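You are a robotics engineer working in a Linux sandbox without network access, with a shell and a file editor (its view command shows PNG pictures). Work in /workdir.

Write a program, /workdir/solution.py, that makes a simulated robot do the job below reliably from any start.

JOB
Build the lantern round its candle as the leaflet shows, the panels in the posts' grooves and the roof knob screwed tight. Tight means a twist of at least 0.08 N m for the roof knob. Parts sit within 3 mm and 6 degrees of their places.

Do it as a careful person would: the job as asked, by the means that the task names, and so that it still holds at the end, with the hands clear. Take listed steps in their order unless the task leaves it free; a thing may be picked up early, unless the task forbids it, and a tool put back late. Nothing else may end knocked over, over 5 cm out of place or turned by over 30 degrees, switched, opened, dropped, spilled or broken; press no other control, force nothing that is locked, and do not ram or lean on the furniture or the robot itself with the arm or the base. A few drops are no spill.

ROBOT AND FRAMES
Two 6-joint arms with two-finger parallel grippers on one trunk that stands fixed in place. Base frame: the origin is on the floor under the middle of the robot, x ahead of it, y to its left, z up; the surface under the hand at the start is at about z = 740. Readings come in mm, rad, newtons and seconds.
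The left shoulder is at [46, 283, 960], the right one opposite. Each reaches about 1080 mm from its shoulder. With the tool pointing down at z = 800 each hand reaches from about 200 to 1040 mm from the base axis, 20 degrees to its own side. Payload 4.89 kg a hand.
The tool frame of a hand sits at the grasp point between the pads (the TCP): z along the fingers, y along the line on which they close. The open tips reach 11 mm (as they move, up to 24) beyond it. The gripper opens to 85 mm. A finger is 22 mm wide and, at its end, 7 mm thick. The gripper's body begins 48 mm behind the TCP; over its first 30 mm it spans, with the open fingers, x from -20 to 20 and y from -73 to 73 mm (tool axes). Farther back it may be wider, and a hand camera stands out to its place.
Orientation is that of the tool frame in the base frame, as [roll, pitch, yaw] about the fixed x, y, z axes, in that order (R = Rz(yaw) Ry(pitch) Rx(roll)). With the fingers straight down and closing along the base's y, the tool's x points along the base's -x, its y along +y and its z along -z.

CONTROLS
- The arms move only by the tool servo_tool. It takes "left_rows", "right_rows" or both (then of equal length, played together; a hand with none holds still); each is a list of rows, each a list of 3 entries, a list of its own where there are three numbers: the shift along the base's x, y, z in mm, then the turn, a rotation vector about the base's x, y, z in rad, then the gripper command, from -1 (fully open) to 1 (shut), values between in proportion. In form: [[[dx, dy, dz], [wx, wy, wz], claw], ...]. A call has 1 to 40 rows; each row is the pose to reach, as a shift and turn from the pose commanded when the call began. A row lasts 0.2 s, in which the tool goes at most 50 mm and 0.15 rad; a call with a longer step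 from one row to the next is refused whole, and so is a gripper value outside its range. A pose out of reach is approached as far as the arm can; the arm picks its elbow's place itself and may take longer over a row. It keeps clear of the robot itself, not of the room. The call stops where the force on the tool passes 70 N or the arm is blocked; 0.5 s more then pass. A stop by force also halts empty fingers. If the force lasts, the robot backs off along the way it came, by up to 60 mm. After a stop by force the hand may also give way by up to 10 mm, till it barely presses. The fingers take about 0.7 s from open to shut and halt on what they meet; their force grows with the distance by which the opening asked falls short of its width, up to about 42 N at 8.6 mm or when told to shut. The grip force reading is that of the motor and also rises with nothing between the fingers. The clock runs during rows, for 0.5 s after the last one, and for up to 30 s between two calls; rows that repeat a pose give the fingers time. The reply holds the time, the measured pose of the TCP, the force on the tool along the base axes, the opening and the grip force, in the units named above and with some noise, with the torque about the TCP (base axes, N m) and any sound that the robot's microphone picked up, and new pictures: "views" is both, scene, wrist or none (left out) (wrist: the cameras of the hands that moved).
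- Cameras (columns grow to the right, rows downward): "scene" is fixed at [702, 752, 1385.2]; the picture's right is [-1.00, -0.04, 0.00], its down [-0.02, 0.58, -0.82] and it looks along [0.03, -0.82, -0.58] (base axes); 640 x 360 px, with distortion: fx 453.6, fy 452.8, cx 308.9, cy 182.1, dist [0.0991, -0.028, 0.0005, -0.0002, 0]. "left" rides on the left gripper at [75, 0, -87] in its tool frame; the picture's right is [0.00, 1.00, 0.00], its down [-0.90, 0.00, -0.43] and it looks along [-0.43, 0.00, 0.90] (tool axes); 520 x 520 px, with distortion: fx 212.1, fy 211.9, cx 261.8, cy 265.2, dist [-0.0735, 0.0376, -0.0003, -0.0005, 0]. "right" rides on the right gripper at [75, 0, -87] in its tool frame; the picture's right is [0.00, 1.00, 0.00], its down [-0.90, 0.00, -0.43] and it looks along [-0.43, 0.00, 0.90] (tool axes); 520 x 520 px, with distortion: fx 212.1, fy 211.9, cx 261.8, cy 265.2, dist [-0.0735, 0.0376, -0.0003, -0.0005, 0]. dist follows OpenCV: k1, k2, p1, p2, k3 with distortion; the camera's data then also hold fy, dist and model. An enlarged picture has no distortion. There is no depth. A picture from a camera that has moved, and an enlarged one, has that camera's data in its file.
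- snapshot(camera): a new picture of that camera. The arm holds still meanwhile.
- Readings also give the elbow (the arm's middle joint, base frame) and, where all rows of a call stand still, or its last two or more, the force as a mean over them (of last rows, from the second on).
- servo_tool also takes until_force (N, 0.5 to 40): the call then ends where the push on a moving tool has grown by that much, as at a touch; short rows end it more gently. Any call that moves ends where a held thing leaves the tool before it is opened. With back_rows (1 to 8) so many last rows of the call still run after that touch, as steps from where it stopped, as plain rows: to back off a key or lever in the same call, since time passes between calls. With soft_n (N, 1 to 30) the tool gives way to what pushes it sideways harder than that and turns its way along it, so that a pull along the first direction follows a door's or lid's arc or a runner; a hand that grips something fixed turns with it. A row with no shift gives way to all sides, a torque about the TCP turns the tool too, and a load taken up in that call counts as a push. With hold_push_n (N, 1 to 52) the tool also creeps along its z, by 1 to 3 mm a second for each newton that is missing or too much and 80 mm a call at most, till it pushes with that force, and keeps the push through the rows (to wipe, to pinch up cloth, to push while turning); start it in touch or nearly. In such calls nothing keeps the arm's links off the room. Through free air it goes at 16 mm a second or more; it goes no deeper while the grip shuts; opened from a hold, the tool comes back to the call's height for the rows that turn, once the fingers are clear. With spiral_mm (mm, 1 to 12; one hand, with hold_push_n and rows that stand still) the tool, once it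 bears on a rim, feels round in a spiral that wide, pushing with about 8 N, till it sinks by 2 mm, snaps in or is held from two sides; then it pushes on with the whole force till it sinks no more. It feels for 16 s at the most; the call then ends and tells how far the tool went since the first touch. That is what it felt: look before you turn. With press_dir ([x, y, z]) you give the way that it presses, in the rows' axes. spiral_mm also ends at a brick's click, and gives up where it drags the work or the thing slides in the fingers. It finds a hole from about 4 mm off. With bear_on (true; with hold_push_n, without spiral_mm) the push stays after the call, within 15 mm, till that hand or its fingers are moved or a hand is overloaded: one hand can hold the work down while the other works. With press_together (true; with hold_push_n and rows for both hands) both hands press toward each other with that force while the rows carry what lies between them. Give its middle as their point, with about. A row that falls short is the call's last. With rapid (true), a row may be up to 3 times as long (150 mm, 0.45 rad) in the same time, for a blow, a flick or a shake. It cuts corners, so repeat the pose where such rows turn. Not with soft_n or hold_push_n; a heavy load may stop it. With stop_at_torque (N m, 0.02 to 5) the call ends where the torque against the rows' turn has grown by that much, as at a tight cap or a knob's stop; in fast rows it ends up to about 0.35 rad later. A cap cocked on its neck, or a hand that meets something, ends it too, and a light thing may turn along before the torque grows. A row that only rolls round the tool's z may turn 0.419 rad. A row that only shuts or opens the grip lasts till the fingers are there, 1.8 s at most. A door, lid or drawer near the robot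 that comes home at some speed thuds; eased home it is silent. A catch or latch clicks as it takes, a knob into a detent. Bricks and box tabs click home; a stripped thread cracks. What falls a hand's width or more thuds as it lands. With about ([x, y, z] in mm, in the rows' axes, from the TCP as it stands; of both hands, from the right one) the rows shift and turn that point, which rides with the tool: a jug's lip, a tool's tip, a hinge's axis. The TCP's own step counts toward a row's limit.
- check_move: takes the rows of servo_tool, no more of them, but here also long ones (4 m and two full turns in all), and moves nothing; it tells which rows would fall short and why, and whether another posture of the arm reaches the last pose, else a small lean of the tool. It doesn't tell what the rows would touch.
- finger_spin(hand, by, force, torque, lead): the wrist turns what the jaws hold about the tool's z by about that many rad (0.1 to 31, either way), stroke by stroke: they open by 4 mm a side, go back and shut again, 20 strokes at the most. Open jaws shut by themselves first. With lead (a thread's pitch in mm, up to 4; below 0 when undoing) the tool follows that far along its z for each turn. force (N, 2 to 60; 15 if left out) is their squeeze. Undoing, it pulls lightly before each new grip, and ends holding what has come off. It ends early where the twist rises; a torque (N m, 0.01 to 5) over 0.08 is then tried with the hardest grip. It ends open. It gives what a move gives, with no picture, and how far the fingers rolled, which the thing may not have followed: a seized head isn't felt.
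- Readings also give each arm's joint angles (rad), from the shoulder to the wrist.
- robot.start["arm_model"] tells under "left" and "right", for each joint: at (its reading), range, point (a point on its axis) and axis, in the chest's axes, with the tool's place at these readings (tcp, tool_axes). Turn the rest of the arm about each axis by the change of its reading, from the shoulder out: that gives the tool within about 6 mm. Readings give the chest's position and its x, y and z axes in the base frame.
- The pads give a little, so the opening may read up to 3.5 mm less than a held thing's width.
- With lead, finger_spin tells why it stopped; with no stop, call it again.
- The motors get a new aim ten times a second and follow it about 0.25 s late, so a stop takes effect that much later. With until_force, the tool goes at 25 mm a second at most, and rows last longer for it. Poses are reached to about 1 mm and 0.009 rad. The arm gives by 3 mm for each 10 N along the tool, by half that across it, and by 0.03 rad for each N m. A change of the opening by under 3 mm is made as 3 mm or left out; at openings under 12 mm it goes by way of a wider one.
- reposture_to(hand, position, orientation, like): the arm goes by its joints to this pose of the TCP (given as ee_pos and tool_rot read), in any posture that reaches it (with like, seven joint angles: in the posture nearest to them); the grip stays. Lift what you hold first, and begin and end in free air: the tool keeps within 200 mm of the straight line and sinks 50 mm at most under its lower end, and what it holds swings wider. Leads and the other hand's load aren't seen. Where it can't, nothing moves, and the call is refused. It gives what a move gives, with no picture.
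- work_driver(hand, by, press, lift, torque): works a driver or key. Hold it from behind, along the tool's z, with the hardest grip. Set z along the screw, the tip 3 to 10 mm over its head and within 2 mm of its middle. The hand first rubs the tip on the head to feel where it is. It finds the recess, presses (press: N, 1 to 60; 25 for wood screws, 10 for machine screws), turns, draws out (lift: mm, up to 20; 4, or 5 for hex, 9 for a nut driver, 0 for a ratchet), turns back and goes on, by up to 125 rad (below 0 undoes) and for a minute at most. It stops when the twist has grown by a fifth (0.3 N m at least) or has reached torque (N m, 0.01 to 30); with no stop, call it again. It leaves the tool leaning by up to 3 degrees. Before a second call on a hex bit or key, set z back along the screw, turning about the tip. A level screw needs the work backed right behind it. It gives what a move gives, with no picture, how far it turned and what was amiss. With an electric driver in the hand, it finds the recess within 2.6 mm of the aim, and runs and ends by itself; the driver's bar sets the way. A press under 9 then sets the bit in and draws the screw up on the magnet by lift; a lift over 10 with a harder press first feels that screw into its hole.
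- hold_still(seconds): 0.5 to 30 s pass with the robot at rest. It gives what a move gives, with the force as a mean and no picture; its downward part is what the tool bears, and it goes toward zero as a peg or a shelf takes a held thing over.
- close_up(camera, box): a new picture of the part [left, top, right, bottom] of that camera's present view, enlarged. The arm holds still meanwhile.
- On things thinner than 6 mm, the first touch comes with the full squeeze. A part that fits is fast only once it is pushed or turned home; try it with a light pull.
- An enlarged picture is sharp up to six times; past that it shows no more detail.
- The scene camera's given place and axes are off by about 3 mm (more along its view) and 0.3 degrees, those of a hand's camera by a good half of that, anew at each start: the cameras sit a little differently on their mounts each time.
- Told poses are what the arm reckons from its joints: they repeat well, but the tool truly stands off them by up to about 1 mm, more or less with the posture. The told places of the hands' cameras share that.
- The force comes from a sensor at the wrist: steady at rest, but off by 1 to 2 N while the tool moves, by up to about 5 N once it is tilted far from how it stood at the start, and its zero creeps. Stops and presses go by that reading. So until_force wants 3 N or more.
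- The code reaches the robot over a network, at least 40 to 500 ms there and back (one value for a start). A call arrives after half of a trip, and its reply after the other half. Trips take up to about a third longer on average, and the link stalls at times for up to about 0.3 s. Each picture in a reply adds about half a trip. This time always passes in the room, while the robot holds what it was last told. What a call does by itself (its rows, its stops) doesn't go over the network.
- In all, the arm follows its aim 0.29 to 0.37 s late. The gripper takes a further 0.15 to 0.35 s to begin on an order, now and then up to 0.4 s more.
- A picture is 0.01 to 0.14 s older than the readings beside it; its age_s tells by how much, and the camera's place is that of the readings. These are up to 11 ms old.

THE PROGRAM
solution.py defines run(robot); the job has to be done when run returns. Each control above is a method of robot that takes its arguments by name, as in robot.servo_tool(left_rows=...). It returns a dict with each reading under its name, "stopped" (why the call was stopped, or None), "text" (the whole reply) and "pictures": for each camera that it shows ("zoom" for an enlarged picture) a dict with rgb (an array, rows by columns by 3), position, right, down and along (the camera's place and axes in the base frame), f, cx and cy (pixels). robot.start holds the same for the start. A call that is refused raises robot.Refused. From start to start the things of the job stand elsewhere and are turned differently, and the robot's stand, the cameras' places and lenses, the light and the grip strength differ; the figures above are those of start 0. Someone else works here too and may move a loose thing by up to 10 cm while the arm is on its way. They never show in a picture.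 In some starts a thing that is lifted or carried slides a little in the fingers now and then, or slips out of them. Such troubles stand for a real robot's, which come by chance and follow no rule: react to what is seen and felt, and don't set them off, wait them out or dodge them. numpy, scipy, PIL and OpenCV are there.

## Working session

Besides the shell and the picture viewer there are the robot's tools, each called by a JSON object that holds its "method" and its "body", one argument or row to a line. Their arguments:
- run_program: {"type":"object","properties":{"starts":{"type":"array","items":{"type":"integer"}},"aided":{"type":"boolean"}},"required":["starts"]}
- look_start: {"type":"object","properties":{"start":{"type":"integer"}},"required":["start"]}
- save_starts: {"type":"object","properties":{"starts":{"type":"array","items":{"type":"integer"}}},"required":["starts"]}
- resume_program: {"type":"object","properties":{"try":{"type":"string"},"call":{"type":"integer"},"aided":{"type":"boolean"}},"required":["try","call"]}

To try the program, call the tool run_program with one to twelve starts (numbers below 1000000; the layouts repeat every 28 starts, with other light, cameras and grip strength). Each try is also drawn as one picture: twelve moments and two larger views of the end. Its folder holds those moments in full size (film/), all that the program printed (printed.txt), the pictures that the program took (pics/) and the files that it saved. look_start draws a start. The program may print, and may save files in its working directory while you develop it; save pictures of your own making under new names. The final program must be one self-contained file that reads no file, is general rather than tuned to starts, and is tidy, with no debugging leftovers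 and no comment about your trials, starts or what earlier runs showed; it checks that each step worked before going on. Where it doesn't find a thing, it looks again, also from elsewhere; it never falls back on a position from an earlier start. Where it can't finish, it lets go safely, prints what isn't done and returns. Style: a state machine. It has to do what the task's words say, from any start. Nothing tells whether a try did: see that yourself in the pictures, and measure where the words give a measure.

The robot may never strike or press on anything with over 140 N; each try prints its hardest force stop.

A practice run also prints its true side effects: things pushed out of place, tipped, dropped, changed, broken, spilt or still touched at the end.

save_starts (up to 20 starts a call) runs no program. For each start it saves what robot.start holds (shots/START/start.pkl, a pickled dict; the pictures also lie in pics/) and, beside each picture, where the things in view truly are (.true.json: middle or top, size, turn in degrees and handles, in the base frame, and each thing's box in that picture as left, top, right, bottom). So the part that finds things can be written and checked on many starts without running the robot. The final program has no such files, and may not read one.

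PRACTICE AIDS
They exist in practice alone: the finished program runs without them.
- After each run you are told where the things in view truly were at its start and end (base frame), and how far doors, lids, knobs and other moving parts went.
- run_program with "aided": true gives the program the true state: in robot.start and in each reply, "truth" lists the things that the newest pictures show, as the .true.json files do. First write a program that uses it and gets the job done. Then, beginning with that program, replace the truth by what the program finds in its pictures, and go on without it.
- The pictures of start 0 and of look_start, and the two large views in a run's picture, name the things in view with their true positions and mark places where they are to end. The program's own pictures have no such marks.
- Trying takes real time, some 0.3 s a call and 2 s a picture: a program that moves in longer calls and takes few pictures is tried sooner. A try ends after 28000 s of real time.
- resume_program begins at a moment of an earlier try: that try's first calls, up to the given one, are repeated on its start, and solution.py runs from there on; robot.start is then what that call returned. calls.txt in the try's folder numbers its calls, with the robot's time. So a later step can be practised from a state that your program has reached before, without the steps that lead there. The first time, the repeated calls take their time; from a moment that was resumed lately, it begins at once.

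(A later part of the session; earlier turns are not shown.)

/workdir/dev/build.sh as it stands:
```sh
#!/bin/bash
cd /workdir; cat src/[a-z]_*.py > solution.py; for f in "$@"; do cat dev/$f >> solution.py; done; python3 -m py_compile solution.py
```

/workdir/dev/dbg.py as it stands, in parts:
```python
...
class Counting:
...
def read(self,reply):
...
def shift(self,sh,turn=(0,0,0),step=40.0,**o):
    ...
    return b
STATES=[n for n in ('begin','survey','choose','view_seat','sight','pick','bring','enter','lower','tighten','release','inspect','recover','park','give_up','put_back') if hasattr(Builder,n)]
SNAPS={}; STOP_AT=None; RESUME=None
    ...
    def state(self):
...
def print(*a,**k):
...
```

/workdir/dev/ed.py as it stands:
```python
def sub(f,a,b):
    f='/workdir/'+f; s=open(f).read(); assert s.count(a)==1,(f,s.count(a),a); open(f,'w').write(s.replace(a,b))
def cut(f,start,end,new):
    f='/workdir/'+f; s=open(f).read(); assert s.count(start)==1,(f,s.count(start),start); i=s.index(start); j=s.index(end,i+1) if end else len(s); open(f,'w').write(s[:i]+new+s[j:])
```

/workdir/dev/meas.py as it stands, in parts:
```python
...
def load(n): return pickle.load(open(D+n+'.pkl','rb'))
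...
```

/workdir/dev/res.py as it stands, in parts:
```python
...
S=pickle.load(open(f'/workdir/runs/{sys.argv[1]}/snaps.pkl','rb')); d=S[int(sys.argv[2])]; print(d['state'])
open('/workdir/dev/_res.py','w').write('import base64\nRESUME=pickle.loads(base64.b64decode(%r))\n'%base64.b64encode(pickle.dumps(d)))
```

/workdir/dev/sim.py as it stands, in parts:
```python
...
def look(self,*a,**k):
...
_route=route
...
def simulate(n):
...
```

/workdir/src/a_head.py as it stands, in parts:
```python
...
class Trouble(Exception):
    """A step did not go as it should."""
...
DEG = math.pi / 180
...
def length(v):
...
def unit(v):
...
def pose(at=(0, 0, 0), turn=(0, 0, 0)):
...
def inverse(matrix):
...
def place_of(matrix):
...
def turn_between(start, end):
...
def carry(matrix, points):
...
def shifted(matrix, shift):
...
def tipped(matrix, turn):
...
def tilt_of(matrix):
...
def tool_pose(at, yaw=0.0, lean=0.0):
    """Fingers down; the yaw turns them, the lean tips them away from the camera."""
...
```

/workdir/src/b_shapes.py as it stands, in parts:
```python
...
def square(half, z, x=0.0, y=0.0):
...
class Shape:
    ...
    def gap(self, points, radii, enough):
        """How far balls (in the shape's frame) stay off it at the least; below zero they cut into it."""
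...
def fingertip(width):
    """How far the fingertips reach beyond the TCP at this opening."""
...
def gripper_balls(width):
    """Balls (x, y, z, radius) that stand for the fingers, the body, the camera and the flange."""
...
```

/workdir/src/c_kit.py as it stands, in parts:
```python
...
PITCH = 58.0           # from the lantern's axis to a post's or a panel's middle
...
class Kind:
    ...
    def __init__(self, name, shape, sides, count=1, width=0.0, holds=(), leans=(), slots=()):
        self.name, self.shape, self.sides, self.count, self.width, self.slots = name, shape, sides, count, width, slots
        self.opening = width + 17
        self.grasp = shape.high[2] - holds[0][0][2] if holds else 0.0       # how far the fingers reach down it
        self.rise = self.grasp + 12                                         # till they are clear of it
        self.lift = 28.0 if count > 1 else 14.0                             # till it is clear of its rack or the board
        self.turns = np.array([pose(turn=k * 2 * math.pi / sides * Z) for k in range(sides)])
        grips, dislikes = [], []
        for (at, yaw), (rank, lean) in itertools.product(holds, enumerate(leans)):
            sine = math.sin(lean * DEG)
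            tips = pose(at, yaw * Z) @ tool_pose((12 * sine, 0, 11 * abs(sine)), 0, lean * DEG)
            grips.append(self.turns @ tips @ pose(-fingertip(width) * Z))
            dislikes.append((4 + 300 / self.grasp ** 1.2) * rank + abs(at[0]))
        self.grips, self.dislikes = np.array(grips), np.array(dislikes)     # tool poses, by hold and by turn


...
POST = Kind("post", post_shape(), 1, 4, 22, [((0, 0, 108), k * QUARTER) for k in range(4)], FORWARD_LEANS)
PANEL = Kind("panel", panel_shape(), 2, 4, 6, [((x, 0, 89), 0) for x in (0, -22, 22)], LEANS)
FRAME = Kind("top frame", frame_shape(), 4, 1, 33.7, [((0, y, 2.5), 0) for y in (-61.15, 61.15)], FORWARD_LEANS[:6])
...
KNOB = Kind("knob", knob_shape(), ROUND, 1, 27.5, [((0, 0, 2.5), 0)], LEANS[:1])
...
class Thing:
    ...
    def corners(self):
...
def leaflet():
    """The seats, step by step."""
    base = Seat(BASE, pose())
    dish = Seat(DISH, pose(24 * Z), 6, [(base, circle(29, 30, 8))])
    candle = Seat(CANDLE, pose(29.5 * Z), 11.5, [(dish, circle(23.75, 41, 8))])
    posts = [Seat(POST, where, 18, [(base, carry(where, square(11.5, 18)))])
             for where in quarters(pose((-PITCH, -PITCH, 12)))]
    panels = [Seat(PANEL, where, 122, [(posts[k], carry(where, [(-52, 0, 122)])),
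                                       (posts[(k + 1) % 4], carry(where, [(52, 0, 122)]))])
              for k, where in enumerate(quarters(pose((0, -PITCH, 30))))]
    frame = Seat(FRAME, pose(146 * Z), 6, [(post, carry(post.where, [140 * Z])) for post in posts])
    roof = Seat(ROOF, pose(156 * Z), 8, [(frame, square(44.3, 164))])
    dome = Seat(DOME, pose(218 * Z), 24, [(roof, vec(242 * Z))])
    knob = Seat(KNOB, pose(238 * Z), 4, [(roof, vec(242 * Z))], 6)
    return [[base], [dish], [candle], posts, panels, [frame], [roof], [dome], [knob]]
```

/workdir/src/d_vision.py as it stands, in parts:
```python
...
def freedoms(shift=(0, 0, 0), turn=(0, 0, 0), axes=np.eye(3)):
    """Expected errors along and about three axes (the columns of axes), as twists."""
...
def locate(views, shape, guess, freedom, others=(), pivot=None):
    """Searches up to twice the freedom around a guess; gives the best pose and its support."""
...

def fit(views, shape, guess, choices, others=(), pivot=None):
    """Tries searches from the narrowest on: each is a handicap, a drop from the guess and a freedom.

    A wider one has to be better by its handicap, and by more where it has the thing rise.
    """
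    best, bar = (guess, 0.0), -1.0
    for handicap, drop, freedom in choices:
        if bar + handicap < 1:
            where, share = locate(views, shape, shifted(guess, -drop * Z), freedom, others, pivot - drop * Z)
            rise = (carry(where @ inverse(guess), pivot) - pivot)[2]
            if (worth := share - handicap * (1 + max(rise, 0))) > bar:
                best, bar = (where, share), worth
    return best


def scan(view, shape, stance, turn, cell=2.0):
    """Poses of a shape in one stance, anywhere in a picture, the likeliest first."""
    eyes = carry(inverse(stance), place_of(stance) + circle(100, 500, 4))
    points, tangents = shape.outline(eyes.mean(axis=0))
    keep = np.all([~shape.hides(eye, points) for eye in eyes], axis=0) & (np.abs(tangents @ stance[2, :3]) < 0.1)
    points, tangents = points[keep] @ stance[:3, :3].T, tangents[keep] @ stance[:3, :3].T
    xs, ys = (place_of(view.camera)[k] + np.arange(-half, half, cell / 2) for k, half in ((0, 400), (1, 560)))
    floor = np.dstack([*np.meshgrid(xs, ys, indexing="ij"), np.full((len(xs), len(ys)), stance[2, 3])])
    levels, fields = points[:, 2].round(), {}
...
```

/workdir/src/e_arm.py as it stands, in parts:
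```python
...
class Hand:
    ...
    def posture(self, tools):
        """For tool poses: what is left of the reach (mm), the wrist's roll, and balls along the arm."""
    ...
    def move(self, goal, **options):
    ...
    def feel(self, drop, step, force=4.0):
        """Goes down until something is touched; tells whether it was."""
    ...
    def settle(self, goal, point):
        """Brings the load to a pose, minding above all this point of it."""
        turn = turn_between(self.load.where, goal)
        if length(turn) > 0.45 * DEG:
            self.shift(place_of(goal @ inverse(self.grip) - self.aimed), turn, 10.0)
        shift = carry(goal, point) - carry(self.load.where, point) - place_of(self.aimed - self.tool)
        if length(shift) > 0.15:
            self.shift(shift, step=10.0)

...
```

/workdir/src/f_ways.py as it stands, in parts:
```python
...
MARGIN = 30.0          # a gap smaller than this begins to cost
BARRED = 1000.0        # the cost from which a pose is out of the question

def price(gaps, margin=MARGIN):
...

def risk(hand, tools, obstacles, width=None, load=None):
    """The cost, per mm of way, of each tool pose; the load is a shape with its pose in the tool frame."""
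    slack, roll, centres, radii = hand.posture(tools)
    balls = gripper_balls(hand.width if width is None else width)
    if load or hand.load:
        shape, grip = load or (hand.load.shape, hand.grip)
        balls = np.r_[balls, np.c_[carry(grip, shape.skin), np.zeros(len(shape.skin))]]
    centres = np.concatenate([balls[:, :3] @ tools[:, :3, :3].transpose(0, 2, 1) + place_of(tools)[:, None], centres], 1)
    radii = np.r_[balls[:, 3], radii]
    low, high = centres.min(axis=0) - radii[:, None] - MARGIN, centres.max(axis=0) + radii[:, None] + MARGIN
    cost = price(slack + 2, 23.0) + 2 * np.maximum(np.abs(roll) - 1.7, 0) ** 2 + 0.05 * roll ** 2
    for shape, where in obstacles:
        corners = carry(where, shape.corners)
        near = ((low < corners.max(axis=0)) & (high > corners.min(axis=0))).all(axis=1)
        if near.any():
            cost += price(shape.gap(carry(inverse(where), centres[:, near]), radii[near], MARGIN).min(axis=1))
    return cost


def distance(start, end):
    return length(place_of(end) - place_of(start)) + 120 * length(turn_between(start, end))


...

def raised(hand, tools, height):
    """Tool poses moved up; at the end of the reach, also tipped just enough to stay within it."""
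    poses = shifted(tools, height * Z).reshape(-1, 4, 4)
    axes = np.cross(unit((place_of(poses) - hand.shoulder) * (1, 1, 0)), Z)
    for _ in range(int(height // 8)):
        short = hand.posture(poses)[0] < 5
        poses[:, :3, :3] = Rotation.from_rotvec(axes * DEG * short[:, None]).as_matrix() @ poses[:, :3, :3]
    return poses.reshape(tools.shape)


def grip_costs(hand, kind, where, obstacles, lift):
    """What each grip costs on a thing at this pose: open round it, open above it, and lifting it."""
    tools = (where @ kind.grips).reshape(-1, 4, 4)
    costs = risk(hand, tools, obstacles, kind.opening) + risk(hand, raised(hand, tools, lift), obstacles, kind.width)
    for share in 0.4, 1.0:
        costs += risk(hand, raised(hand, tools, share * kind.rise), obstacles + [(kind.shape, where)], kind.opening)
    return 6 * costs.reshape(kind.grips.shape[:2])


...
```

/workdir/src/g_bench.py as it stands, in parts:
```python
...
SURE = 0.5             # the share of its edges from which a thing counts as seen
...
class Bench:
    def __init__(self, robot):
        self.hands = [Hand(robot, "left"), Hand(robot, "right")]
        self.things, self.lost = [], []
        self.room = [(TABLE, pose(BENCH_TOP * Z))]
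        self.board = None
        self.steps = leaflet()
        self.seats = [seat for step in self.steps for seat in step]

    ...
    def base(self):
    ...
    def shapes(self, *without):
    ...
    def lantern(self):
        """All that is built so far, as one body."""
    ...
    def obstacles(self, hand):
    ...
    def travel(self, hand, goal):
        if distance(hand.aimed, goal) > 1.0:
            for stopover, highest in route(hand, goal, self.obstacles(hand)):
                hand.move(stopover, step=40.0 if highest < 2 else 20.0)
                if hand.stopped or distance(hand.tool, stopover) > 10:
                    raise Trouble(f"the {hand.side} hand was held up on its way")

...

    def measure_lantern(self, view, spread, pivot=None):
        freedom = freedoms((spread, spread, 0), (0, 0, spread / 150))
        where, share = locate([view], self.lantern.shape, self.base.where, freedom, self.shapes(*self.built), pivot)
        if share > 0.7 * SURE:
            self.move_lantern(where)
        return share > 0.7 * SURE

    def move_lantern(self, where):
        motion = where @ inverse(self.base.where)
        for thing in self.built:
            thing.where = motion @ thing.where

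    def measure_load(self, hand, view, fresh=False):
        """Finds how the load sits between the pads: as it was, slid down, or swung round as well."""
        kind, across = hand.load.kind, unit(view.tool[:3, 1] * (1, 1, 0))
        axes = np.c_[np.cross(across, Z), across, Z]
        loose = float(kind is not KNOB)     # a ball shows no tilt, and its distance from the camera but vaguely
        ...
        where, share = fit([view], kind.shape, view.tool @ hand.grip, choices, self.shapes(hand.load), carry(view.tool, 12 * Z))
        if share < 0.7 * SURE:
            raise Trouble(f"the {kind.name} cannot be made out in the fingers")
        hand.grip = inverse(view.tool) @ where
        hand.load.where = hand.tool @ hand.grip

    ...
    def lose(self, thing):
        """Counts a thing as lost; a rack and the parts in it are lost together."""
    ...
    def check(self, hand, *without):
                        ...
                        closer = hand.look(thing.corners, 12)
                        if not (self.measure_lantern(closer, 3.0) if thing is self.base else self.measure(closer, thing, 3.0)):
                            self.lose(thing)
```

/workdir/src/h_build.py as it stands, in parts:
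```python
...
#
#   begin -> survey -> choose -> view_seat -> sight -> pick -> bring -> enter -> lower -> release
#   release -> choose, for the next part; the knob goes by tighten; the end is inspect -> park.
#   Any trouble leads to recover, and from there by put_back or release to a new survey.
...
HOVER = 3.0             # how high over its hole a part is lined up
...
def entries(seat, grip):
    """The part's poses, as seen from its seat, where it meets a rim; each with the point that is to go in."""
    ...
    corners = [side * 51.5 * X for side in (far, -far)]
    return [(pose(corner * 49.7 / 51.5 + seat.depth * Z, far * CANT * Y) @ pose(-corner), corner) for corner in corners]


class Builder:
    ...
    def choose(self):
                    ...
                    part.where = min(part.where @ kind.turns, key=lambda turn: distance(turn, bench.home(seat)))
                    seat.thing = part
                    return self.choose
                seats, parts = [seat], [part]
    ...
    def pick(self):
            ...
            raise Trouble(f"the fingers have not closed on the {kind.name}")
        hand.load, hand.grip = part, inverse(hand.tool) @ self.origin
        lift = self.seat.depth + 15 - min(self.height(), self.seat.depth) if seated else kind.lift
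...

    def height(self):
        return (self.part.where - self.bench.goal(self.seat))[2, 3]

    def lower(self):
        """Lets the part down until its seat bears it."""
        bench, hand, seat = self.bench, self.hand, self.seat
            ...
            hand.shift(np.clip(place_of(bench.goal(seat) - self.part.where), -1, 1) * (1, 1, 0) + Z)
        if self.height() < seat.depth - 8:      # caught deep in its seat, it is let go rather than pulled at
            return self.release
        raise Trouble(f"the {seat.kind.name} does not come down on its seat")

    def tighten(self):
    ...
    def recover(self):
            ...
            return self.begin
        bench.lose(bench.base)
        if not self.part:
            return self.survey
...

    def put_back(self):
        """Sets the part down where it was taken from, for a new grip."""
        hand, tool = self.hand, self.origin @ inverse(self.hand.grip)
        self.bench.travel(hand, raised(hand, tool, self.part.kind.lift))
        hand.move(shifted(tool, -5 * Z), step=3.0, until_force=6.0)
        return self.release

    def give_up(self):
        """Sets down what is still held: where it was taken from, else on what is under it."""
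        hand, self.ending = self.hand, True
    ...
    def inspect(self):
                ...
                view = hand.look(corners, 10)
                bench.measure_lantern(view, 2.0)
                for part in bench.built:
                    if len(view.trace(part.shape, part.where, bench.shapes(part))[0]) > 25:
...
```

```bash
cd /workdir; cat > /tmp/e1.py <<'E'
import sys; sys.path.insert(0,'/workdir/dev')
from ed import *
# kit
sub('src/c_kit.py','''        self.grasp = shape.high[2] - holds[0][0][2] if holds else 0.0       # how far the fingers reach down it
        self.rise = self.grasp + 12                                         # till they are clear of it
''','''        tips = holds[0][0][2] if holds else 0.0
        self.grasp = shape.corners[length(shape.corners[:, :2]) > 8, 2].max() - tips    # how far the pads cover it
        self.rise = shape.high[2] - tips + 12                               # till the fingers are clear of it
''')
sub('src/c_kit.py','''            tips = pose(at, yaw * Z) @ tool_pose((12 * sine, 0, 11 * abs(sine)), 0, lean * DEG)
            grips.append(self.turns @ tips @ pose(-fingertip(width) * Z))
''','''            ends = pose(at, yaw * Z) @ tool_pose((12 * sine, 0, 11 * abs(sine)), 0, lean * DEG)
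            grips.append(self.turns @ ends @ pose(-fingertip(width) * Z))
''')
sub('src/c_kit.py','pose(238 * Z), 4, [','pose(238 * Z), 3.6, [')
# vision
cut('src/d_vision.py','def fit(views','def scan(','''def fit(views, shape, guess, choices, others, pivot):
    """Tries searches from the narrowest on: each is a handicap, a drop from the guess and a freedom.

    A wider one has to be better by its handicap.
    """
    best, bar = (guess, 0.0), -1.0
    for handicap, drop, freedom in choices:
        if bar + handicap < 1:
            where, share = locate(views, shape, shifted(guess, -drop * Z), freedom, others, pivot - drop * Z)
            if share - handicap > bar:
                best, bar = (where, share), share - handicap
    return best


''')
# arm
sub('src/e_arm.py','''            self.shift(place_of(goal @ inverse(self.grip) - self.aimed), turn, 10.0)
''','''            self.shift(place_of(goal @ inverse(self.grip) - self.aimed), turn, 5.0, until_force=8.0)
''')
sub('src/e_arm.py','self.shift(shift, step=10.0)','self.shift(shift, step=5.0, until_force=8.0)')
# ways
cut('src/f_ways.py','def risk(','    low, high =','''def risk(hand, tools, obstacles, width=None):
    """The cost, per mm of way, of each tool pose."""
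    slack, roll, arm, radii = hand.posture(tools)
    balls = gripper_balls(hand.width if width is None else width)
    if hand.load:
        skin = carry(hand.grip, hand.load.shape.skin)
        skin = np.r_[skin, skin - SAG * hand.grip[:3, 2]]
        balls = np.r_[balls, np.c_[skin, np.zeros(len(skin))]]
    centres = np.concatenate([balls[:, :3] @ tools[:, :3, :3].transpose(0, 2, 1) + place_of(tools)[:, None], arm], 1)
    radii = np.r_[balls[:, 3], radii]
''')
sub('src/f_ways.py','''BARRED = 1000.0 ''','''SAG = 22.0             # a load is given this much room to slide down in the fingers
BARRED = 1000.0 ''')
cut('src/f_ways.py','def raised(','def grip_costs','''def raised(hand, tools, height):
    """Tool poses moved up; at the end of the reach also tipped, about the load's foot, to stay within it."""
    foot = pose(place_of(hand.grip)) if hand.load else pose()
    poses = shifted(tools, height * Z).reshape(-1, 4, 4) @ foot
    axes = np.cross(unit((place_of(poses) - hand.shoulder) * (1, 1, 0)), Z)
    for _ in range(int(height // 8)):
        short = hand.posture(poses @ inverse(foot))[0] < 5
        poses[:, :3, :3] = Rotation.from_rotvec(axes * DEG * short[:, None]).as_matrix() @ poses[:, :3, :3]
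    return (poses @ inverse(foot)).reshape(tools.shape)


''')
# bench
sub('src/g_bench.py','''        self.board = None
''','''        self.board = None
        self.wary = False       # after trouble, not all may stand where it is thought to
''')
sub('src/g_bench.py','''                hand.move(stopover, step=40.0 if highest < 2 else 20.0)
''','''                guard = {"until_force": 18.0} if self.wary and highest > 0.5 else {}
                hand.move(stopover, step=40.0 if highest < 2 else 20.0, **guard)
''')
cut('src/g_bench.py','    def measure_lantern(','    def move_lantern','''    def measure_lantern(self, view, spread, pivot):
        """Fits the lantern anew, most exactly at a given point; tells whether the picture bears it out."""
        choices = [(handicap, 0, freedoms((size, size, 0), (0, 0, size / 150))) for handicap, size in ((0, spread), (0.2, 7))]
        where, share = fit([view], self.lantern.shape, self.base.where, choices, self.shapes(*self.built), pivot)
        if share > SURE:
            self.move_lantern(where)
        return share > SURE

''')
cut('src/g_bench.py','    def measure_load(','        if share < 0.7 * SURE:\n            raise Trouble(f"the {kind.name} cannot','''    def measure_load(self, hand, view, felt=False):
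        """Finds how the load sits between the pads: as it was, swung round, or slid down, unless its height was felt."""
        kind, across = hand.load.kind, unit(view.tool[:3, 1] * (1, 1, 0))
        axes = np.c_[np.cross(across, Z), across, Z]
        sway = float(kind is not KNOB)      # a ball shows no tilt
        droop = 0.06 * (kind is FRAME)      # the frame is held by one rail
        drop, slide = 0.4 * kind.grasp, 0.3 * kind.grasp
        choices = [(0.0, 0, freedoms((0.6, 0.3, 0), (0, 0.005 * sway, 0), axes)),
                   (0.05, 0, freedoms((1.5, 0.3, 0), (0, 0.06 * sway, 0), axes)),
                   (0.05, drop, freedoms((0.7 * sway, 0.3, slide), (0, 0.015 * sway, 0), axes)),
                   (0.11, drop, freedoms((2 * sway, 0.3, slide), (droop, 0.08 * sway, 0), axes))]
        where, share = fit([view], kind.shape, view.tool @ hand.grip, choices[:2 if felt else 4],
                           self.shapes(hand.load), carry(view.tool, 12 * Z))
''')
sub('src/g_bench.py','self.measure_lantern(closer, 3.0) if','self.measure_lantern(closer, 3.0, place_of(thing.where)) if')
# builder
sub('src/h_build.py','bench.measure_lantern(view, 2.0)\n','bench.measure_lantern(view, 2.0, place_of(bench.base.where))\n')
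sub('src/h_build.py','corner * 49.7 / 51.5','corner * 51 / 51.5')
sub('src/h_build.py','''#   begin -> survey -> choose -> view_seat -> sight -> pick -> bring -> enter -> lower -> release
''','''#   begin -> survey -> choose -> view_seat -> sight -> pick -> bring -> (sound) -> enter -> lower -> release
''')
sub('src/h_build.py','''PECKS =''','''APPROACH = SAG + 18     # and how high it is brought there
SOUNDED = POST, PANEL, KNOB     # how far down these hang in the fingers is hard to see
PECKS =''')
cut('src/h_build.py','        hand.load, hand.grip = part, inverse','    def height(','''        miss = inverse(hand.tool) @ tool        # the pads square the part up, but leave it as it is in their plane
        hand.load = part
        hand.grip = pose(place_of(miss) * (1, 0, 1), turn_between(pose(), miss) * Y) @ inverse(plan.place_grip)
        lift = self.seat.depth + 15 - min(self.height(), self.seat.depth) if seated else kind.lift
        hand.move(raised(hand, hand.aimed, lift), step=5.0, until_force=15.0)
        if hand.stopped:
            hand.load = None
            raise Trouble(f"the {kind.name} does not come free")
        lifted = part.where
        bench.measure_load(hand, hand.look(part.corners, 10))
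        slide = (lifted - part.where)[2, 3]
        return self.bring if slide < 0.45 * kind.grasp else self.put_back

    def bring(self):
        """Carries the part over its seat, and looks whether either has shifted."""
        bench, hand, seat = self.bench, self.hand, self.seat
        bench.travel(hand, raised(hand, bench.goal(seat) @ inverse(hand.grip), seat.depth + APPROACH))
        view = hand.look(np.r_[self.part.corners, bench.marks(seat)], 25)
        bench.measure_load(hand, view)
        if not bench.measure_lantern(view, 2.0, bench.marks(seat).mean(axis=0)):
            raise Trouble("the lantern is not as it was left")
        return self.sound if seat.kind in SOUNDED else self.enter

    def sound(self):
        """Touches the rim beside the hole with the part's foot, to feel how far down it hangs."""
        bench, hand, seat, part = self.bench, self.hand, self.seat, self.part
        goal = bench.goal(seat)
        aside = PITCH * goal[:3, 0] if seat.kind is PANEL else 6 * hand.tool[:3, 1]
        tools = np.array([shifted(goal, side * aside) @ inverse(hand.grip) for side in (1, -1)])
        tool = tools[np.argmin(risk(hand, shifted(tools, (seat.depth + APPROACH) * Z), bench.obstacles(hand)))]
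        hand.move(raised(hand, tool, seat.depth + APPROACH), step=15.0)
        hand.move(raised(hand, tool, seat.depth + 5), step=2.5, until_force=4.0)
        if not (hand.stopped or hand.feel(22, 1.2)):
            raise Trouble(f"the {part.kind.name} does not touch the rim")
        hand.grip = inverse(hand.tool) @ shifted(part.where, (seat.depth - self.height()) * Z)
        hand.shift(9 * Z)
        bench.measure_load(hand, hand.look(part.corners, 10), felt=True)
        return self.enter

    def enter(self):
        """Lines the part up by sight and pecks with it until it goes in."""
        bench, hand, seat = self.bench, self.hand, self.seat
        for entry, point in entries(seat, inverse(hand.grip)):
            for offset in PECKS:
                hand.settle(shifted(bench.goal(seat) @ entry, HOVER * Z), point)
                if not self.look_at_seat():
                    raise Trouble("the lantern is not as it was left")
                rim = shifted(bench.goal(seat) @ entry, offset)
                hand.settle(shifted(rim, HOVER * Z), point)
                if not hand.feel(HOVER + 6.5, 1.5, 3.5) and seat.kind is PANEL:     # it may have swung instead
                    self.look_at_seat()
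                if carry(self.part.where, point)[2] < carry(rim, point)[2] - min(3.2, seat.depth - 1.0):
                    break
            else:
                raise Trouble(f"the {seat.kind.name} does not go in")
        return self.lower

    def look_at_seat(self):
        """Measures the part and the lantern in one picture; tells whether the lantern was made out."""
        bench, hand = self.bench, self.hand
        marks = bench.marks(self.seat)
        view = hand.look(np.vstack([self.part.corners] + [marks + corner for corner in square(10, 0)]), 6)
        bench.measure_load(hand, view, felt=self.seat.kind in SOUNDED)
        return bench.measure_lantern(view, 0.7, marks.mean(axis=0))

''')
cut('src/h_build.py','        """Lets the part down until','        if self.height() < seat.depth - 8','''        """Lets the part down until its seat bears it; where it catches on the way, it is lifted and rocked."""
        bench, hand, seat = self.bench, self.hand, self.seat
        if seat.kind is PANEL:
            hand.settle(shifted(bench.goal(seat), (seat.depth - 11) * Z), np.zeros(3))
        for force in 5.0, 7.0, 9.0, 12.0:
            if self.height() > 10 and hand.feel(self.height() - 6, 3.5, 5.0):
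                hand.shift(np.clip(seat.depth - 8 - self.height(), 1, 15) * Z)
                for way in 1, -2, 1:
                    hand.shift(way * 0.3 * force * hand.tool[:3, 1])
            elif hand.feel(max(self.height(), 0) + 3 + 0.7 * force, 1.5, force) and self.height() < 2.2:
                return self.tighten if seat.thread else self.release
            else:
                self.look_at_seat()
                hand.shift(np.clip(place_of(bench.goal(seat) - self.part.where), -1, 1) * (1, 1, 0) + Z)
''')
sub('src/h_build.py','''        bench.lose(bench.base)
        if not self.part:''','''        bench.wary = True
        bench.lose(bench.base)
        if not self.part:''')
sub('src/h_build.py','''                    seat.thing = part
''','''                    seat.thing, bench.wary = part, bench.wary and bool(bench.lost)
''')
cut('src/h_build.py','        hand, tool = self.hand, self.origin','        return self.release\n\n    def give_up','''        hand, tool = self.hand, self.origin @ inverse(self.hand.grip)
        if length(place_of(self.part.where - self.origin)[:2]) > 8:
            self.bench.travel(hand, raised(hand, tool, self.part.kind.lift + SAG))
            self.bench.measure_load(hand, hand.look(self.part.corners, 10))
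            tool = self.origin @ inverse(hand.grip)
        hand.move(shifted(tool, -5 * Z), step=3.0, until_force=6.0)
''')
sub('dev/dbg.py',"'bring','enter',","'bring','sound','enter',")
E
python3 /tmp/e1.py; dev/build.sh dbg.py; cat dev/sim.py
```

```text
from lib import *
import lib
class Kin(FakeRobot):
    def __init__(s,n):
        super().__init__(n); s.r=dict(s.start); s.calls=0; s.pics=0; s.b=None
    def servo_tool(s,until_force=None,**k):
        (key,rows),=k.items(); side=key[:-5]; s.calls+=1
        prev=np.zeros(6)
        for a,w,c in rows:
            cur=np.r_[a,w]; assert length((cur-prev)[:3])<=50 and length((cur-prev)[3:])<=.15; prev=cur
        a,w,c=rows[-1]; r=s.r; r['stopped']=None; a=vec(*a)
        h=[h for h in s.b.bench.hands if h.side==side][0]
        if until_force and h.load and a[2]<0 and s.b.height()+a[2]<0: a[2]=-s.b.height(); r['stopped']='touch'
        r[side+'_ee_pos']=r[side+'_ee_pos']+a
        r[side+'_tool_rot']=(Rotation.from_rotvec(w)*Rotation.from_euler('xyz',r[side+'_tool_rot'])).as_euler('xyz')
        r[side+'_grip_width']=s.b.part.kind.width if c==1 else (1-c)/2*85
        return dict(r)
    def finger_spin(s,**k): s.r['text']='torque asked for'; s.r['stopped']=None; s.r[k['hand']+'_grip_width']=36; return dict(s.r)
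class V: pass
def look(self,*a,**k):
    self.robot.pics+=1; v=V(); v.tool=self.tool; v.camera=self.tool@self.mount; return v
Hand.look=look
Bench.measure=Bench.measure_lantern=lambda *a,**k:True
Bench.measure_load=Bench.check=lambda *a,**k:None
Bench.fit_resting=lambda s,v,k,g,*a:(g,1.0)
V.trace=lambda *a:[[]]
Bench.search=lambda self,hand,view,sure: setattr(self,'things',self.things+[t for t in self.truth if t not in self.things and (t.where[1,3]>self.base.where[1,3]+60)==(hand.sign>0)])
def calibrate(self,hand):
    top=self.base.where@pose(30*Z)
    for yaw,lean in (0,-15),(0,15),(-90*hand.sign,0),(80*hand.sign,-30):
        self.face(hand,carry(top,square(82,0)),hand.aiming(tool_pose(Z,yaw*DEG,lean*DEG),place_of(top),300),BOARD_TOP+160,self.built)
        if VERB: print('   cal',hand.side,tp(hand.tool))
    hand.calibrated=True
Bench.calibrate=calibrate
def tp(T):
    y=T[:3,1]; yaw=math.atan2(-y[0],y[1]); R=pose(turn=-yaw*Z)@T
    return f'{place_of(T).round().astype(int)} yaw {yaw/DEG:.0f} lean {math.atan2(R[0,2],-R[2,2])/DEG:.0f}'
VERB=os.environ.get('V')
_route=route
def route(hand,goal,obs):
    t=time.time(); r=_route(hand,goal,obs)
    if VERB=='2': print('      route',hand.side,[(tp(a),round(float(b),1)) for a,b in r],f'{time.time()-t:.1f}s')
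    return r
lib.route=route
def simulate(n):
    r=Kin(n); b=r.b=Builder(r); bench=b.bench; T=true_things(n)
    bench.truth=T+[Thing(POST_RACK,shifted(T[1].where,(110,195,0))),Thing(PANEL_RACK,shifted(T[1].where,(70,365,0)))]
    def fb():
        h=bench.hands[1]; bench.take_up(h); bench.travel(h,tool_pose((800,-200,1085)))
        bench.board=T[0].where; bench.seats[0].thing=T[1]; bench.things+=T[:2]; bench.room+=[(s,bench.board) for s in SURROUNDINGS]; bench.take_up(h)
    bench.find_board=fb
    state=b.begin; t0=time.time(); out=[]
    while state:
        name=state.__name__
        try: state=state()
        except Trouble as e: print(n,'TROUBLE in',name,b.part and b.part.kind.name,e); break
        if name=='choose' and state==b.view_seat:
            h=b.hand; a=b.part.where@b.plan.place_grip; g=bench.goal(b.seat)@b.plan.place_grip
            rk=risk(h,np.array([a,g]),bench.room+bench.shapes(b.part),b.part.kind.opening); sl=h.posture(np.array([a,g,shifted(bench.goal(b.seat),3*Z)@entries(b.seat,b.plan.place_grip)[0][0]@b.plan.place_grip]))[0]
            out.append(f'{b.part.kind.name[:2]}:{h.side[0]}{rk.max():.0f}/{sl.min():.0f}'+(f"L{tp(g).split()[-1]}" if abs(int(tp(g).split()[-1]))>20 else '')+'T'*int(b.plan.tip.any()))
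            if VERB: print(b.part.kind.name,h.side,tp(a),'->',tp(g),rk,sl)
        if VERB and name in('view_seat','sight','survey'): print('   ',name,tp((b.hand or bench.hands[1]).tool))
    print(n,f'',' '.join(out),flush=True)
for n in sys.argv[1:]: simulate(int(n))
```

```bash
cd /workdir; python3 - <<'E'
import sys; sys.path.insert(0,'/workdir/dev')
from ed import *
sub('dev/sim.py',"        if until_force and h.load and a[2]<0 and s.b.height()+a[2]<0: a[2]=-s.b.height(); r['stopped']='touch'\n",
"""        if until_force and h.load and a[2]<0:
            floor=s.b.seat.depth*(s.now=='sound')
            if s.b.height()+a[2]<floor: a[2]=floor-s.b.height(); r['stopped']='touch'
        if h.load and s.now!='pick':
            sl=h.posture(shifted(tipped(h.tool,w),a)[None])[0][0]; s.worst=min(s.worst,(round(sl),s.now+h.load.kind.name)); s.tilt=max(s.tilt,(round(tilt_of(h.load.where)/DEG),s.now+h.load.kind.name))
""")
sub('dev/sim.py',"s.b=None","s.b=None; s.worst=(99,''); s.tilt=(0,'')")
sub('dev/sim.py',"        name=state.__name__\n","        name=r.now=state.__name__\n")
sub('dev/sim.py',"print(n,f'',","print(n,r.worst,r.tilt,")
E
cd dev; (python3 sim.py 0 1 2 3 4 5 6 7 8 9 10 11 12 13 > /tmp/s1.txt 2>&1 &); time timeout 570 python3 sim.py 14 15 16 17 18 19 20 21 22 23 24 25 26 27 > /tmp/s2.txt 2>&1; sleep 5; cat /tmp/s1.txt /tmp/s2.txt
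```

```text
0 TROUBLE in bring dish the right hand finds no way
0 (99, '') (0, '') di:r7/108
1 TROUBLE in bring dish the right hand finds no way
1 (99, '') (0, '') di:r7/80
2 TROUBLE in bring dish the right hand finds no way
2 (99, '') (0, '') di:r7/79
3 TROUBLE in bring dish the right hand finds no way
3 (99, '') (0, '') di:r7/18
4 TROUBLE in bring dish the right hand finds no way
4 (99, '') (0, '') di:r7/80
5 TROUBLE in bring candle the right hand finds no way
5 (14, 'bringdish') (13, 'bringdish') di:r6/31 ca:r0/107
6 TROUBLE in bring dish the right hand finds no way
6 (99, '') (0, '') di:r7/26
7 TROUBLE in bring dish the right hand finds no way
7 (99, '') (0, '') di:r7/32
8 TROUBLE in bring dish the right hand finds no way
8 (99, '') (0, '') di:r7/80
9 TROUBLE in bring dish the right hand finds no way
9 (99, '') (0, '') di:r7/80
10 TROUBLE in bring candle the right hand finds no way
10 (31, 'bringdish') (16, 'bringdish') di:r6/13 ca:r0/107
11 TROUBLE in bring dish the right hand finds no way
11 (99, '') (0, '') di:r7/75
12 TROUBLE in bring dish the right hand finds no way
12 (99, '') (0, '') di:r7/103
13 TROUBLE in bring dish the right hand finds no way
13 (99, '') (0, '') di:r7/75
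14 TROUBLE in bring dish the right hand finds no way
14 (99, '') (0, '') di:r7/18
15 TROUBLE in bring dish the right hand finds no way
15 (99, '') (0, '') di:r7/57
16 TROUBLE in bring dish the right hand finds no way
16 (99, '') (0, '') di:r7/81
17 TROUBLE in bring dish the right hand finds no way
17 (99, '') (0, '') di:r7/37
18 TROUBLE in bring dish the right hand finds no way
18 (99, '') (0, '') di:r7/80
19 TROUBLE in bring candle the right hand finds no way
19 (37, 'bringdish') (13, 'bringdish') di:r6/30 ca:r0/102
20 TROUBLE in bring dish the right hand finds no way
20 (99, '') (0, '') di:r7/123
21 TROUBLE in bring dish the right hand finds no way
21 (99, '') (0, '') di:r7/99
22 TROUBLE in bring dish the right hand finds no way
22 (99, '') (0, '') di:r7/92
23 TROUBLE in bring dish the right hand finds no way
23 (99, '') (0, '') di:r7/80
24 TROUBLE in bring dish the right hand finds no way
24 (99, '') (0, '') di:r7/99
25 TROUBLE in bring candle the right hand finds no way
25 (53, 'bringdish') (20, 'bringdish') di:r6/17 ca:r0/199
26 TROUBLE in bring dish the right hand finds no way
26 (99, '') (0, '') di:r7/80
27 TROUBLE in bring dish the right hand finds no way
27 (99, '') (0, '') di:r7/80
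real	0m22.515s
user	0m22.055s
sys	0m0.238s
```

```bash
cd /workdir/dev; cat > t13.py <<'E'
import sys; sys.argv=['x']
exec(open('sim.py').read())
def route(hand,goal,obs):
    if hand.load:
        t=np.array([shifted(hand.aimed,z*Z) for z in (0,4,12,20,25,60)]+[goal])
        for o in obs:
            r=risk(hand,t,[o])
            if r.max()>3: print(place_of(o[1]),r)
    return _route(hand,goal,obs)
lib.route=route
simulate(0)
E
python3 t13.py
```

```text
[  0.   0. 740.] [10.84  6.95  2.19  0.33  0.03  0.    0.  ]
[785. -65. 749.] [2512.   5512.      7.82    2.6     0.98    0.      0.  ]
0 TROUBLE in bring dish the right hand finds no way
0 (99, '') (0, '') di:r7/108
```

```bash
cd /workdir; python3 - <<'E'
import sys; sys.path.insert(0,'/workdir/dev')
from ed import *
cut('src/f_ways.py','def risk(','def distance(','''def risk(hand, tools, obstacles, width=None):
    """The cost, per mm of way, of each tool pose. A load's sagged twin adds to it, but bars nothing."""
    slack, roll, arm, radii = hand.posture(tools)
    balls = gripper_balls(hand.width if width is None else width)
    skin = carry(hand.grip, hand.load.shape.skin) if hand.load else np.zeros((0, 3))
    points = np.r_[skin - SAG * hand.grip[:3, 2], skin, balls[:, :3]] if hand.load else balls[:, :3]
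    centres = np.concatenate([points @ tools[:, :3, :3].transpose(0, 2, 1) + place_of(tools)[:, None], arm], axis=1)
    radii = np.r_[np.zeros(2 * len(skin)), balls[:, 3], radii]
    least = np.where(np.arange(len(radii)) < len(skin), 1.0, -np.inf)
    low, high = centres.min(axis=0) - radii[:, None] - MARGIN, centres.max(axis=0) + radii[:, None] + MARGIN
    cost = price(slack + 2, 23.0) + 2 * np.maximum(np.abs(roll) - 1.7, 0) ** 2 + 0.05 * roll ** 2
    for shape, where in obstacles:
        corners = carry(where, shape.corners)
        near = ((low < corners.max(axis=0)) & (high > corners.min(axis=0))).all(axis=1)
        if near.any():
            gaps = shape.gap(carry(inverse(where), centres[:, near]), radii[near], MARGIN)
            cost += price(np.maximum(gaps, least[near]).min(axis=1))
    return cost


''')
E
cd dev; (python3 sim.py 0 1 2 3 4 5 6 7 8 9 10 11 12 13 > /tmp/s1.txt 2>&1 &); time timeout 570 python3 sim.py 14 15 16 17 18 19 20 21 22 23 24 25 26 27 > /tmp/s2.txt 2>&1; sleep 5; cat /tmp/s1.txt /tmp/s2.txt
```

```text
0 (14, 'bringpost') (15, 'bringpanel') di:r7/108 ca:r0/141 po:r2/38 po:l0/42 po:l0/26 po:l0/36 pa:l1/18L30 pa:l1/26 pa:l1/51 pa:l0/33 to:l8/107 ro:r0/123 do:r7/59 kn:r10/67
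1 (14, 'bringpost') (15, 'bringpanel') di:r7/80 ca:r0/99 po:r2/38 po:l0/42 po:l0/26 po:l0/36 pa:l1/17L30 pa:l1/26 pa:l1/50 pa:l0/32 to:l8/107 ro:r0/123 do:r7/68 kn:r10/67
2 (13, 'bringpost') (15, 'bringpanel') di:r7/79 ca:r0/110 po:r2/38 po:l0/41 po:l0/26 po:l0/36 pa:l1/17L30 pa:l1/25 pa:l1/50 pa:l0/32 to:l8/107 ro:r0/123 do:r7/50 kn:r10/67
3 (4, 'enterknob') (5, 'lowerpanel') di:r7/18 ca:r0/80 po:l2/26L38 po:l0/17 po:l2/24 po:l0/47 pa:l1/16L-30 pa:l1/17 pa:l1/32 pa:l6/3T to:l8/89 ro:r0/58 do:r7/47 kn:r10/4
4 (14, 'bringpost') (15, 'bringpanel') di:r7/80 ca:r0/118 po:r2/38 po:l0/42 po:l0/26 po:l0/36 pa:l1/18L30 pa:l1/26 pa:l1/50 pa:l0/33 to:l8/107 ro:r0/123 do:r7/68 kn:r10/67
5 (6, 'bringknob') (15, 'bringpanel') di:r6/31 ca:r0/107 po:l2/34 po:l0/80 po:l0/44 po:l0/68 pa:l1/13 pa:l1/42 pa:l1/51 pa:l0/86 to:l8/154 ro:l0/76 do:r7/22 kn:r10/21
6 (6, 'bringknob') (15, 'bringpanel') di:r7/26 ca:r0/107 po:l2/35 po:l0/80 po:l0/44 po:l0/68 pa:l1/13 pa:l1/43 pa:l1/51 pa:l0/86 to:l8/154 ro:l0/76 do:r7/22 kn:r10/21
7 (12, 'bringpost') (5, 'lowerpanel') di:r7/32 ca:r0/103 po:r2/35 po:r0/22 po:r2/36 po:l0/23 pa:r1/29 pa:r2/13L30T pa:l1/35 pa:l0/33 to:l8/50 ro:r0/162 do:r7/104 kn:r10/103
8 (14, 'bringpost') (15, 'bringpanel') di:r7/80 ca:r0/98 po:r2/38 po:l0/41 po:l0/26 po:l0/36 pa:l1/17L30 pa:l1/26 pa:l1/50 pa:l0/32 to:l8/107 ro:r0/123 do:r7/68 kn:r10/67
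9 (14, 'bringpost') (15, 'bringpanel') di:r7/80 ca:r0/158 po:r2/38 po:l0/42 po:l0/26 po:l0/36 pa:l1/18L30 pa:l1/26 pa:l1/50 pa:l0/33 to:l8/107 ro:r0/123 do:r7/68 kn:r10/67
10 (6, 'bringknob') (16, 'bringdish') di:r6/13 ca:r0/107 po:l2/35 po:l0/80 po:l0/44 po:l0/68 pa:l1/13 pa:l1/42 pa:l1/51 pa:l0/86 to:l8/154 ro:l0/76 do:r7/22 kn:r10/21
11 (6, 'bringknob') (15, 'bringpanel') di:r7/75 ca:r0/107 po:l2/35 po:l0/80 po:l0/44 po:l0/68 pa:l1/13 pa:l1/43 pa:l1/51 pa:l0/86 to:l8/154 ro:l0/76 do:r7/62 kn:r10/21
12 (14, 'bringpost') (15, 'bringpanel') di:r7/103 ca:r0/158 po:r2/38 po:l0/41 po:l0/26 po:l0/36 pa:l1/17L30 pa:l1/25 pa:l1/50 pa:l0/32 to:l8/107 ro:r0/123 do:r7/42 kn:r10/67
13 (6, 'bringknob') (15, 'bringpanel') di:r7/75 ca:r0/106 po:l2/34 po:l0/80 po:l0/44 po:l0/68 pa:l1/13 pa:l1/42 pa:l1/51 pa:l0/86 to:l8/154 ro:l0/76 do:r7/22 kn:r10/21
14 (6, 'bringknob') (15, 'bringpanel') di:r7/18 ca:r0/106 po:l2/34 po:l0/80 po:l0/44 po:l0/68 pa:l1/13 pa:l1/42 pa:l1/51 pa:l0/86 to:l8/154 ro:l0/76 do:r7/22 kn:r10/21
15 (4, 'enterknob') (5, 'lowerpanel') di:r7/57 ca:r0/90 po:l2/26L38 po:l0/17 po:l2/24 po:l0/47 pa:l1/16L-30 pa:l1/17 pa:l1/32 pa:l6/3T to:l8/89 ro:r0/58 do:r7/47 kn:r10/4
16 (14, 'bringpost') (15, 'bringpanel') di:r7/81 ca:r0/139 po:r2/38 po:l0/42 po:l0/26 po:l0/36 pa:l1/18L30 pa:l1/26 pa:l1/51 pa:l0/33 to:l8/107 ro:r0/123 do:r7/68 kn:r10/67
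17 (6, 'bringknob') (15, 'bringpanel') di:r7/37 ca:r0/85 po:l2/35 po:l0/80 po:l0/44 po:l0/68 pa:l1/13 pa:l1/42 pa:l1/51 pa:l0/86 to:l8/154 ro:l0/76 do:r7/22 kn:r10/21
18 (14, 'bringpost') (15, 'bringpanel') di:r7/80 ca:r0/132 po:r2/38 po:l0/42 po:l0/26 po:l0/36 pa:l1/18L30 pa:l1/26 pa:l1/50 pa:l0/33 to:l8/107 ro:r0/123 do:r7/68 kn:r10/67
19 (6, 'bringknob') (15, 'bringpanel') di:r6/30 ca:r0/102 po:l2/35 po:l0/80 po:l0/44 po:l0/68 pa:l1/13 pa:l1/42 pa:l1/51 pa:l0/86 to:l8/154 ro:l0/76 do:r7/22 kn:r10/21
20 (14, 'bringpost') (15, 'bringpanel') di:r7/123 ca:r0/158 po:r2/38 po:l0/42 po:l0/26 po:l0/36 pa:l1/18L30 pa:l1/26 pa:l1/51 pa:l0/33 to:l8/107 ro:r0/123 do:r7/68 kn:r10/67
21 (9, 'bringpanel') (5, 'bringpost') di:r7/99 ca:r0/110 po:r2/35 po:r0/22 po:r2/36 po:l0/23 pa:r1/29 pa:r2/13L30T pa:l1/35 pa:l0/33 to:l8/50 ro:r0/162 do:r7/104 kn:r10/103
22 (14, 'enterpanel') (15, 'bringpanel') di:r7/92 ca:r0/130 po:l2/26 po:l0/53 po:l0/101 po:l0/85 pa:l1/14 pa:l1/16 pa:l1/31 pa:l0/60 to:l8/132 ro:l0/41 do:r7/46 kn:r10/45
23 (14, 'bringpost') (15, 'bringpanel') di:r7/80 ca:r0/158 po:r2/38 po:l0/42 po:l0/26 po:l0/36 pa:l1/18L30 pa:l1/26 pa:l1/50 pa:l0/33 to:l8/107 ro:r0/123 do:r7/40 kn:r10/67
24 (9, 'bringpanel') (5, 'enterpanel') di:r7/99 ca:r0/176 po:r2/35 po:r0/22 po:r2/36 po:l0/23 pa:r1/29 pa:r2/13L30T pa:l1/35 pa:l0/33 to:l8/50 ro:r0/162 do:r7/74 kn:r10/103
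25 (9, 'bringpanel') (20, 'bringdish') di:r6/17 ca:r0/199 po:r2/35 po:r0/22 po:r2/36 po:l0/23 pa:r1/29 pa:r2/13L30T pa:l1/35 pa:l0/33 to:l8/50 ro:r0/162 do:r7/104 kn:r10/103
26 (14, 'bringpost') (15, 'bringpanel') di:r7/80 ca:r0/72 po:r2/38 po:l0/42 po:l0/26 po:l0/36 pa:l1/18L30 pa:l1/26 pa:l1/50 pa:l0/33 to:l8/107 ro:r0/123 do:r7/68 kn:r10/67
27 (14, 'bringpost') (15, 'bringpanel') di:r7/80 ca:r0/67 po:r2/38 po:l0/42 po:l0/26 po:l0/36 pa:l1/18L30 pa:l1/26 pa:l1/51 pa:l0/33 to:l8/107 ro:r0/123 do:r7/68 kn:r10/67
real	3m26.247s
user	3m24.067s
sys	0m0.132s
```

```bash
cd /workdir; dev/build.sh dbg.py
```

```text
(no output)
```

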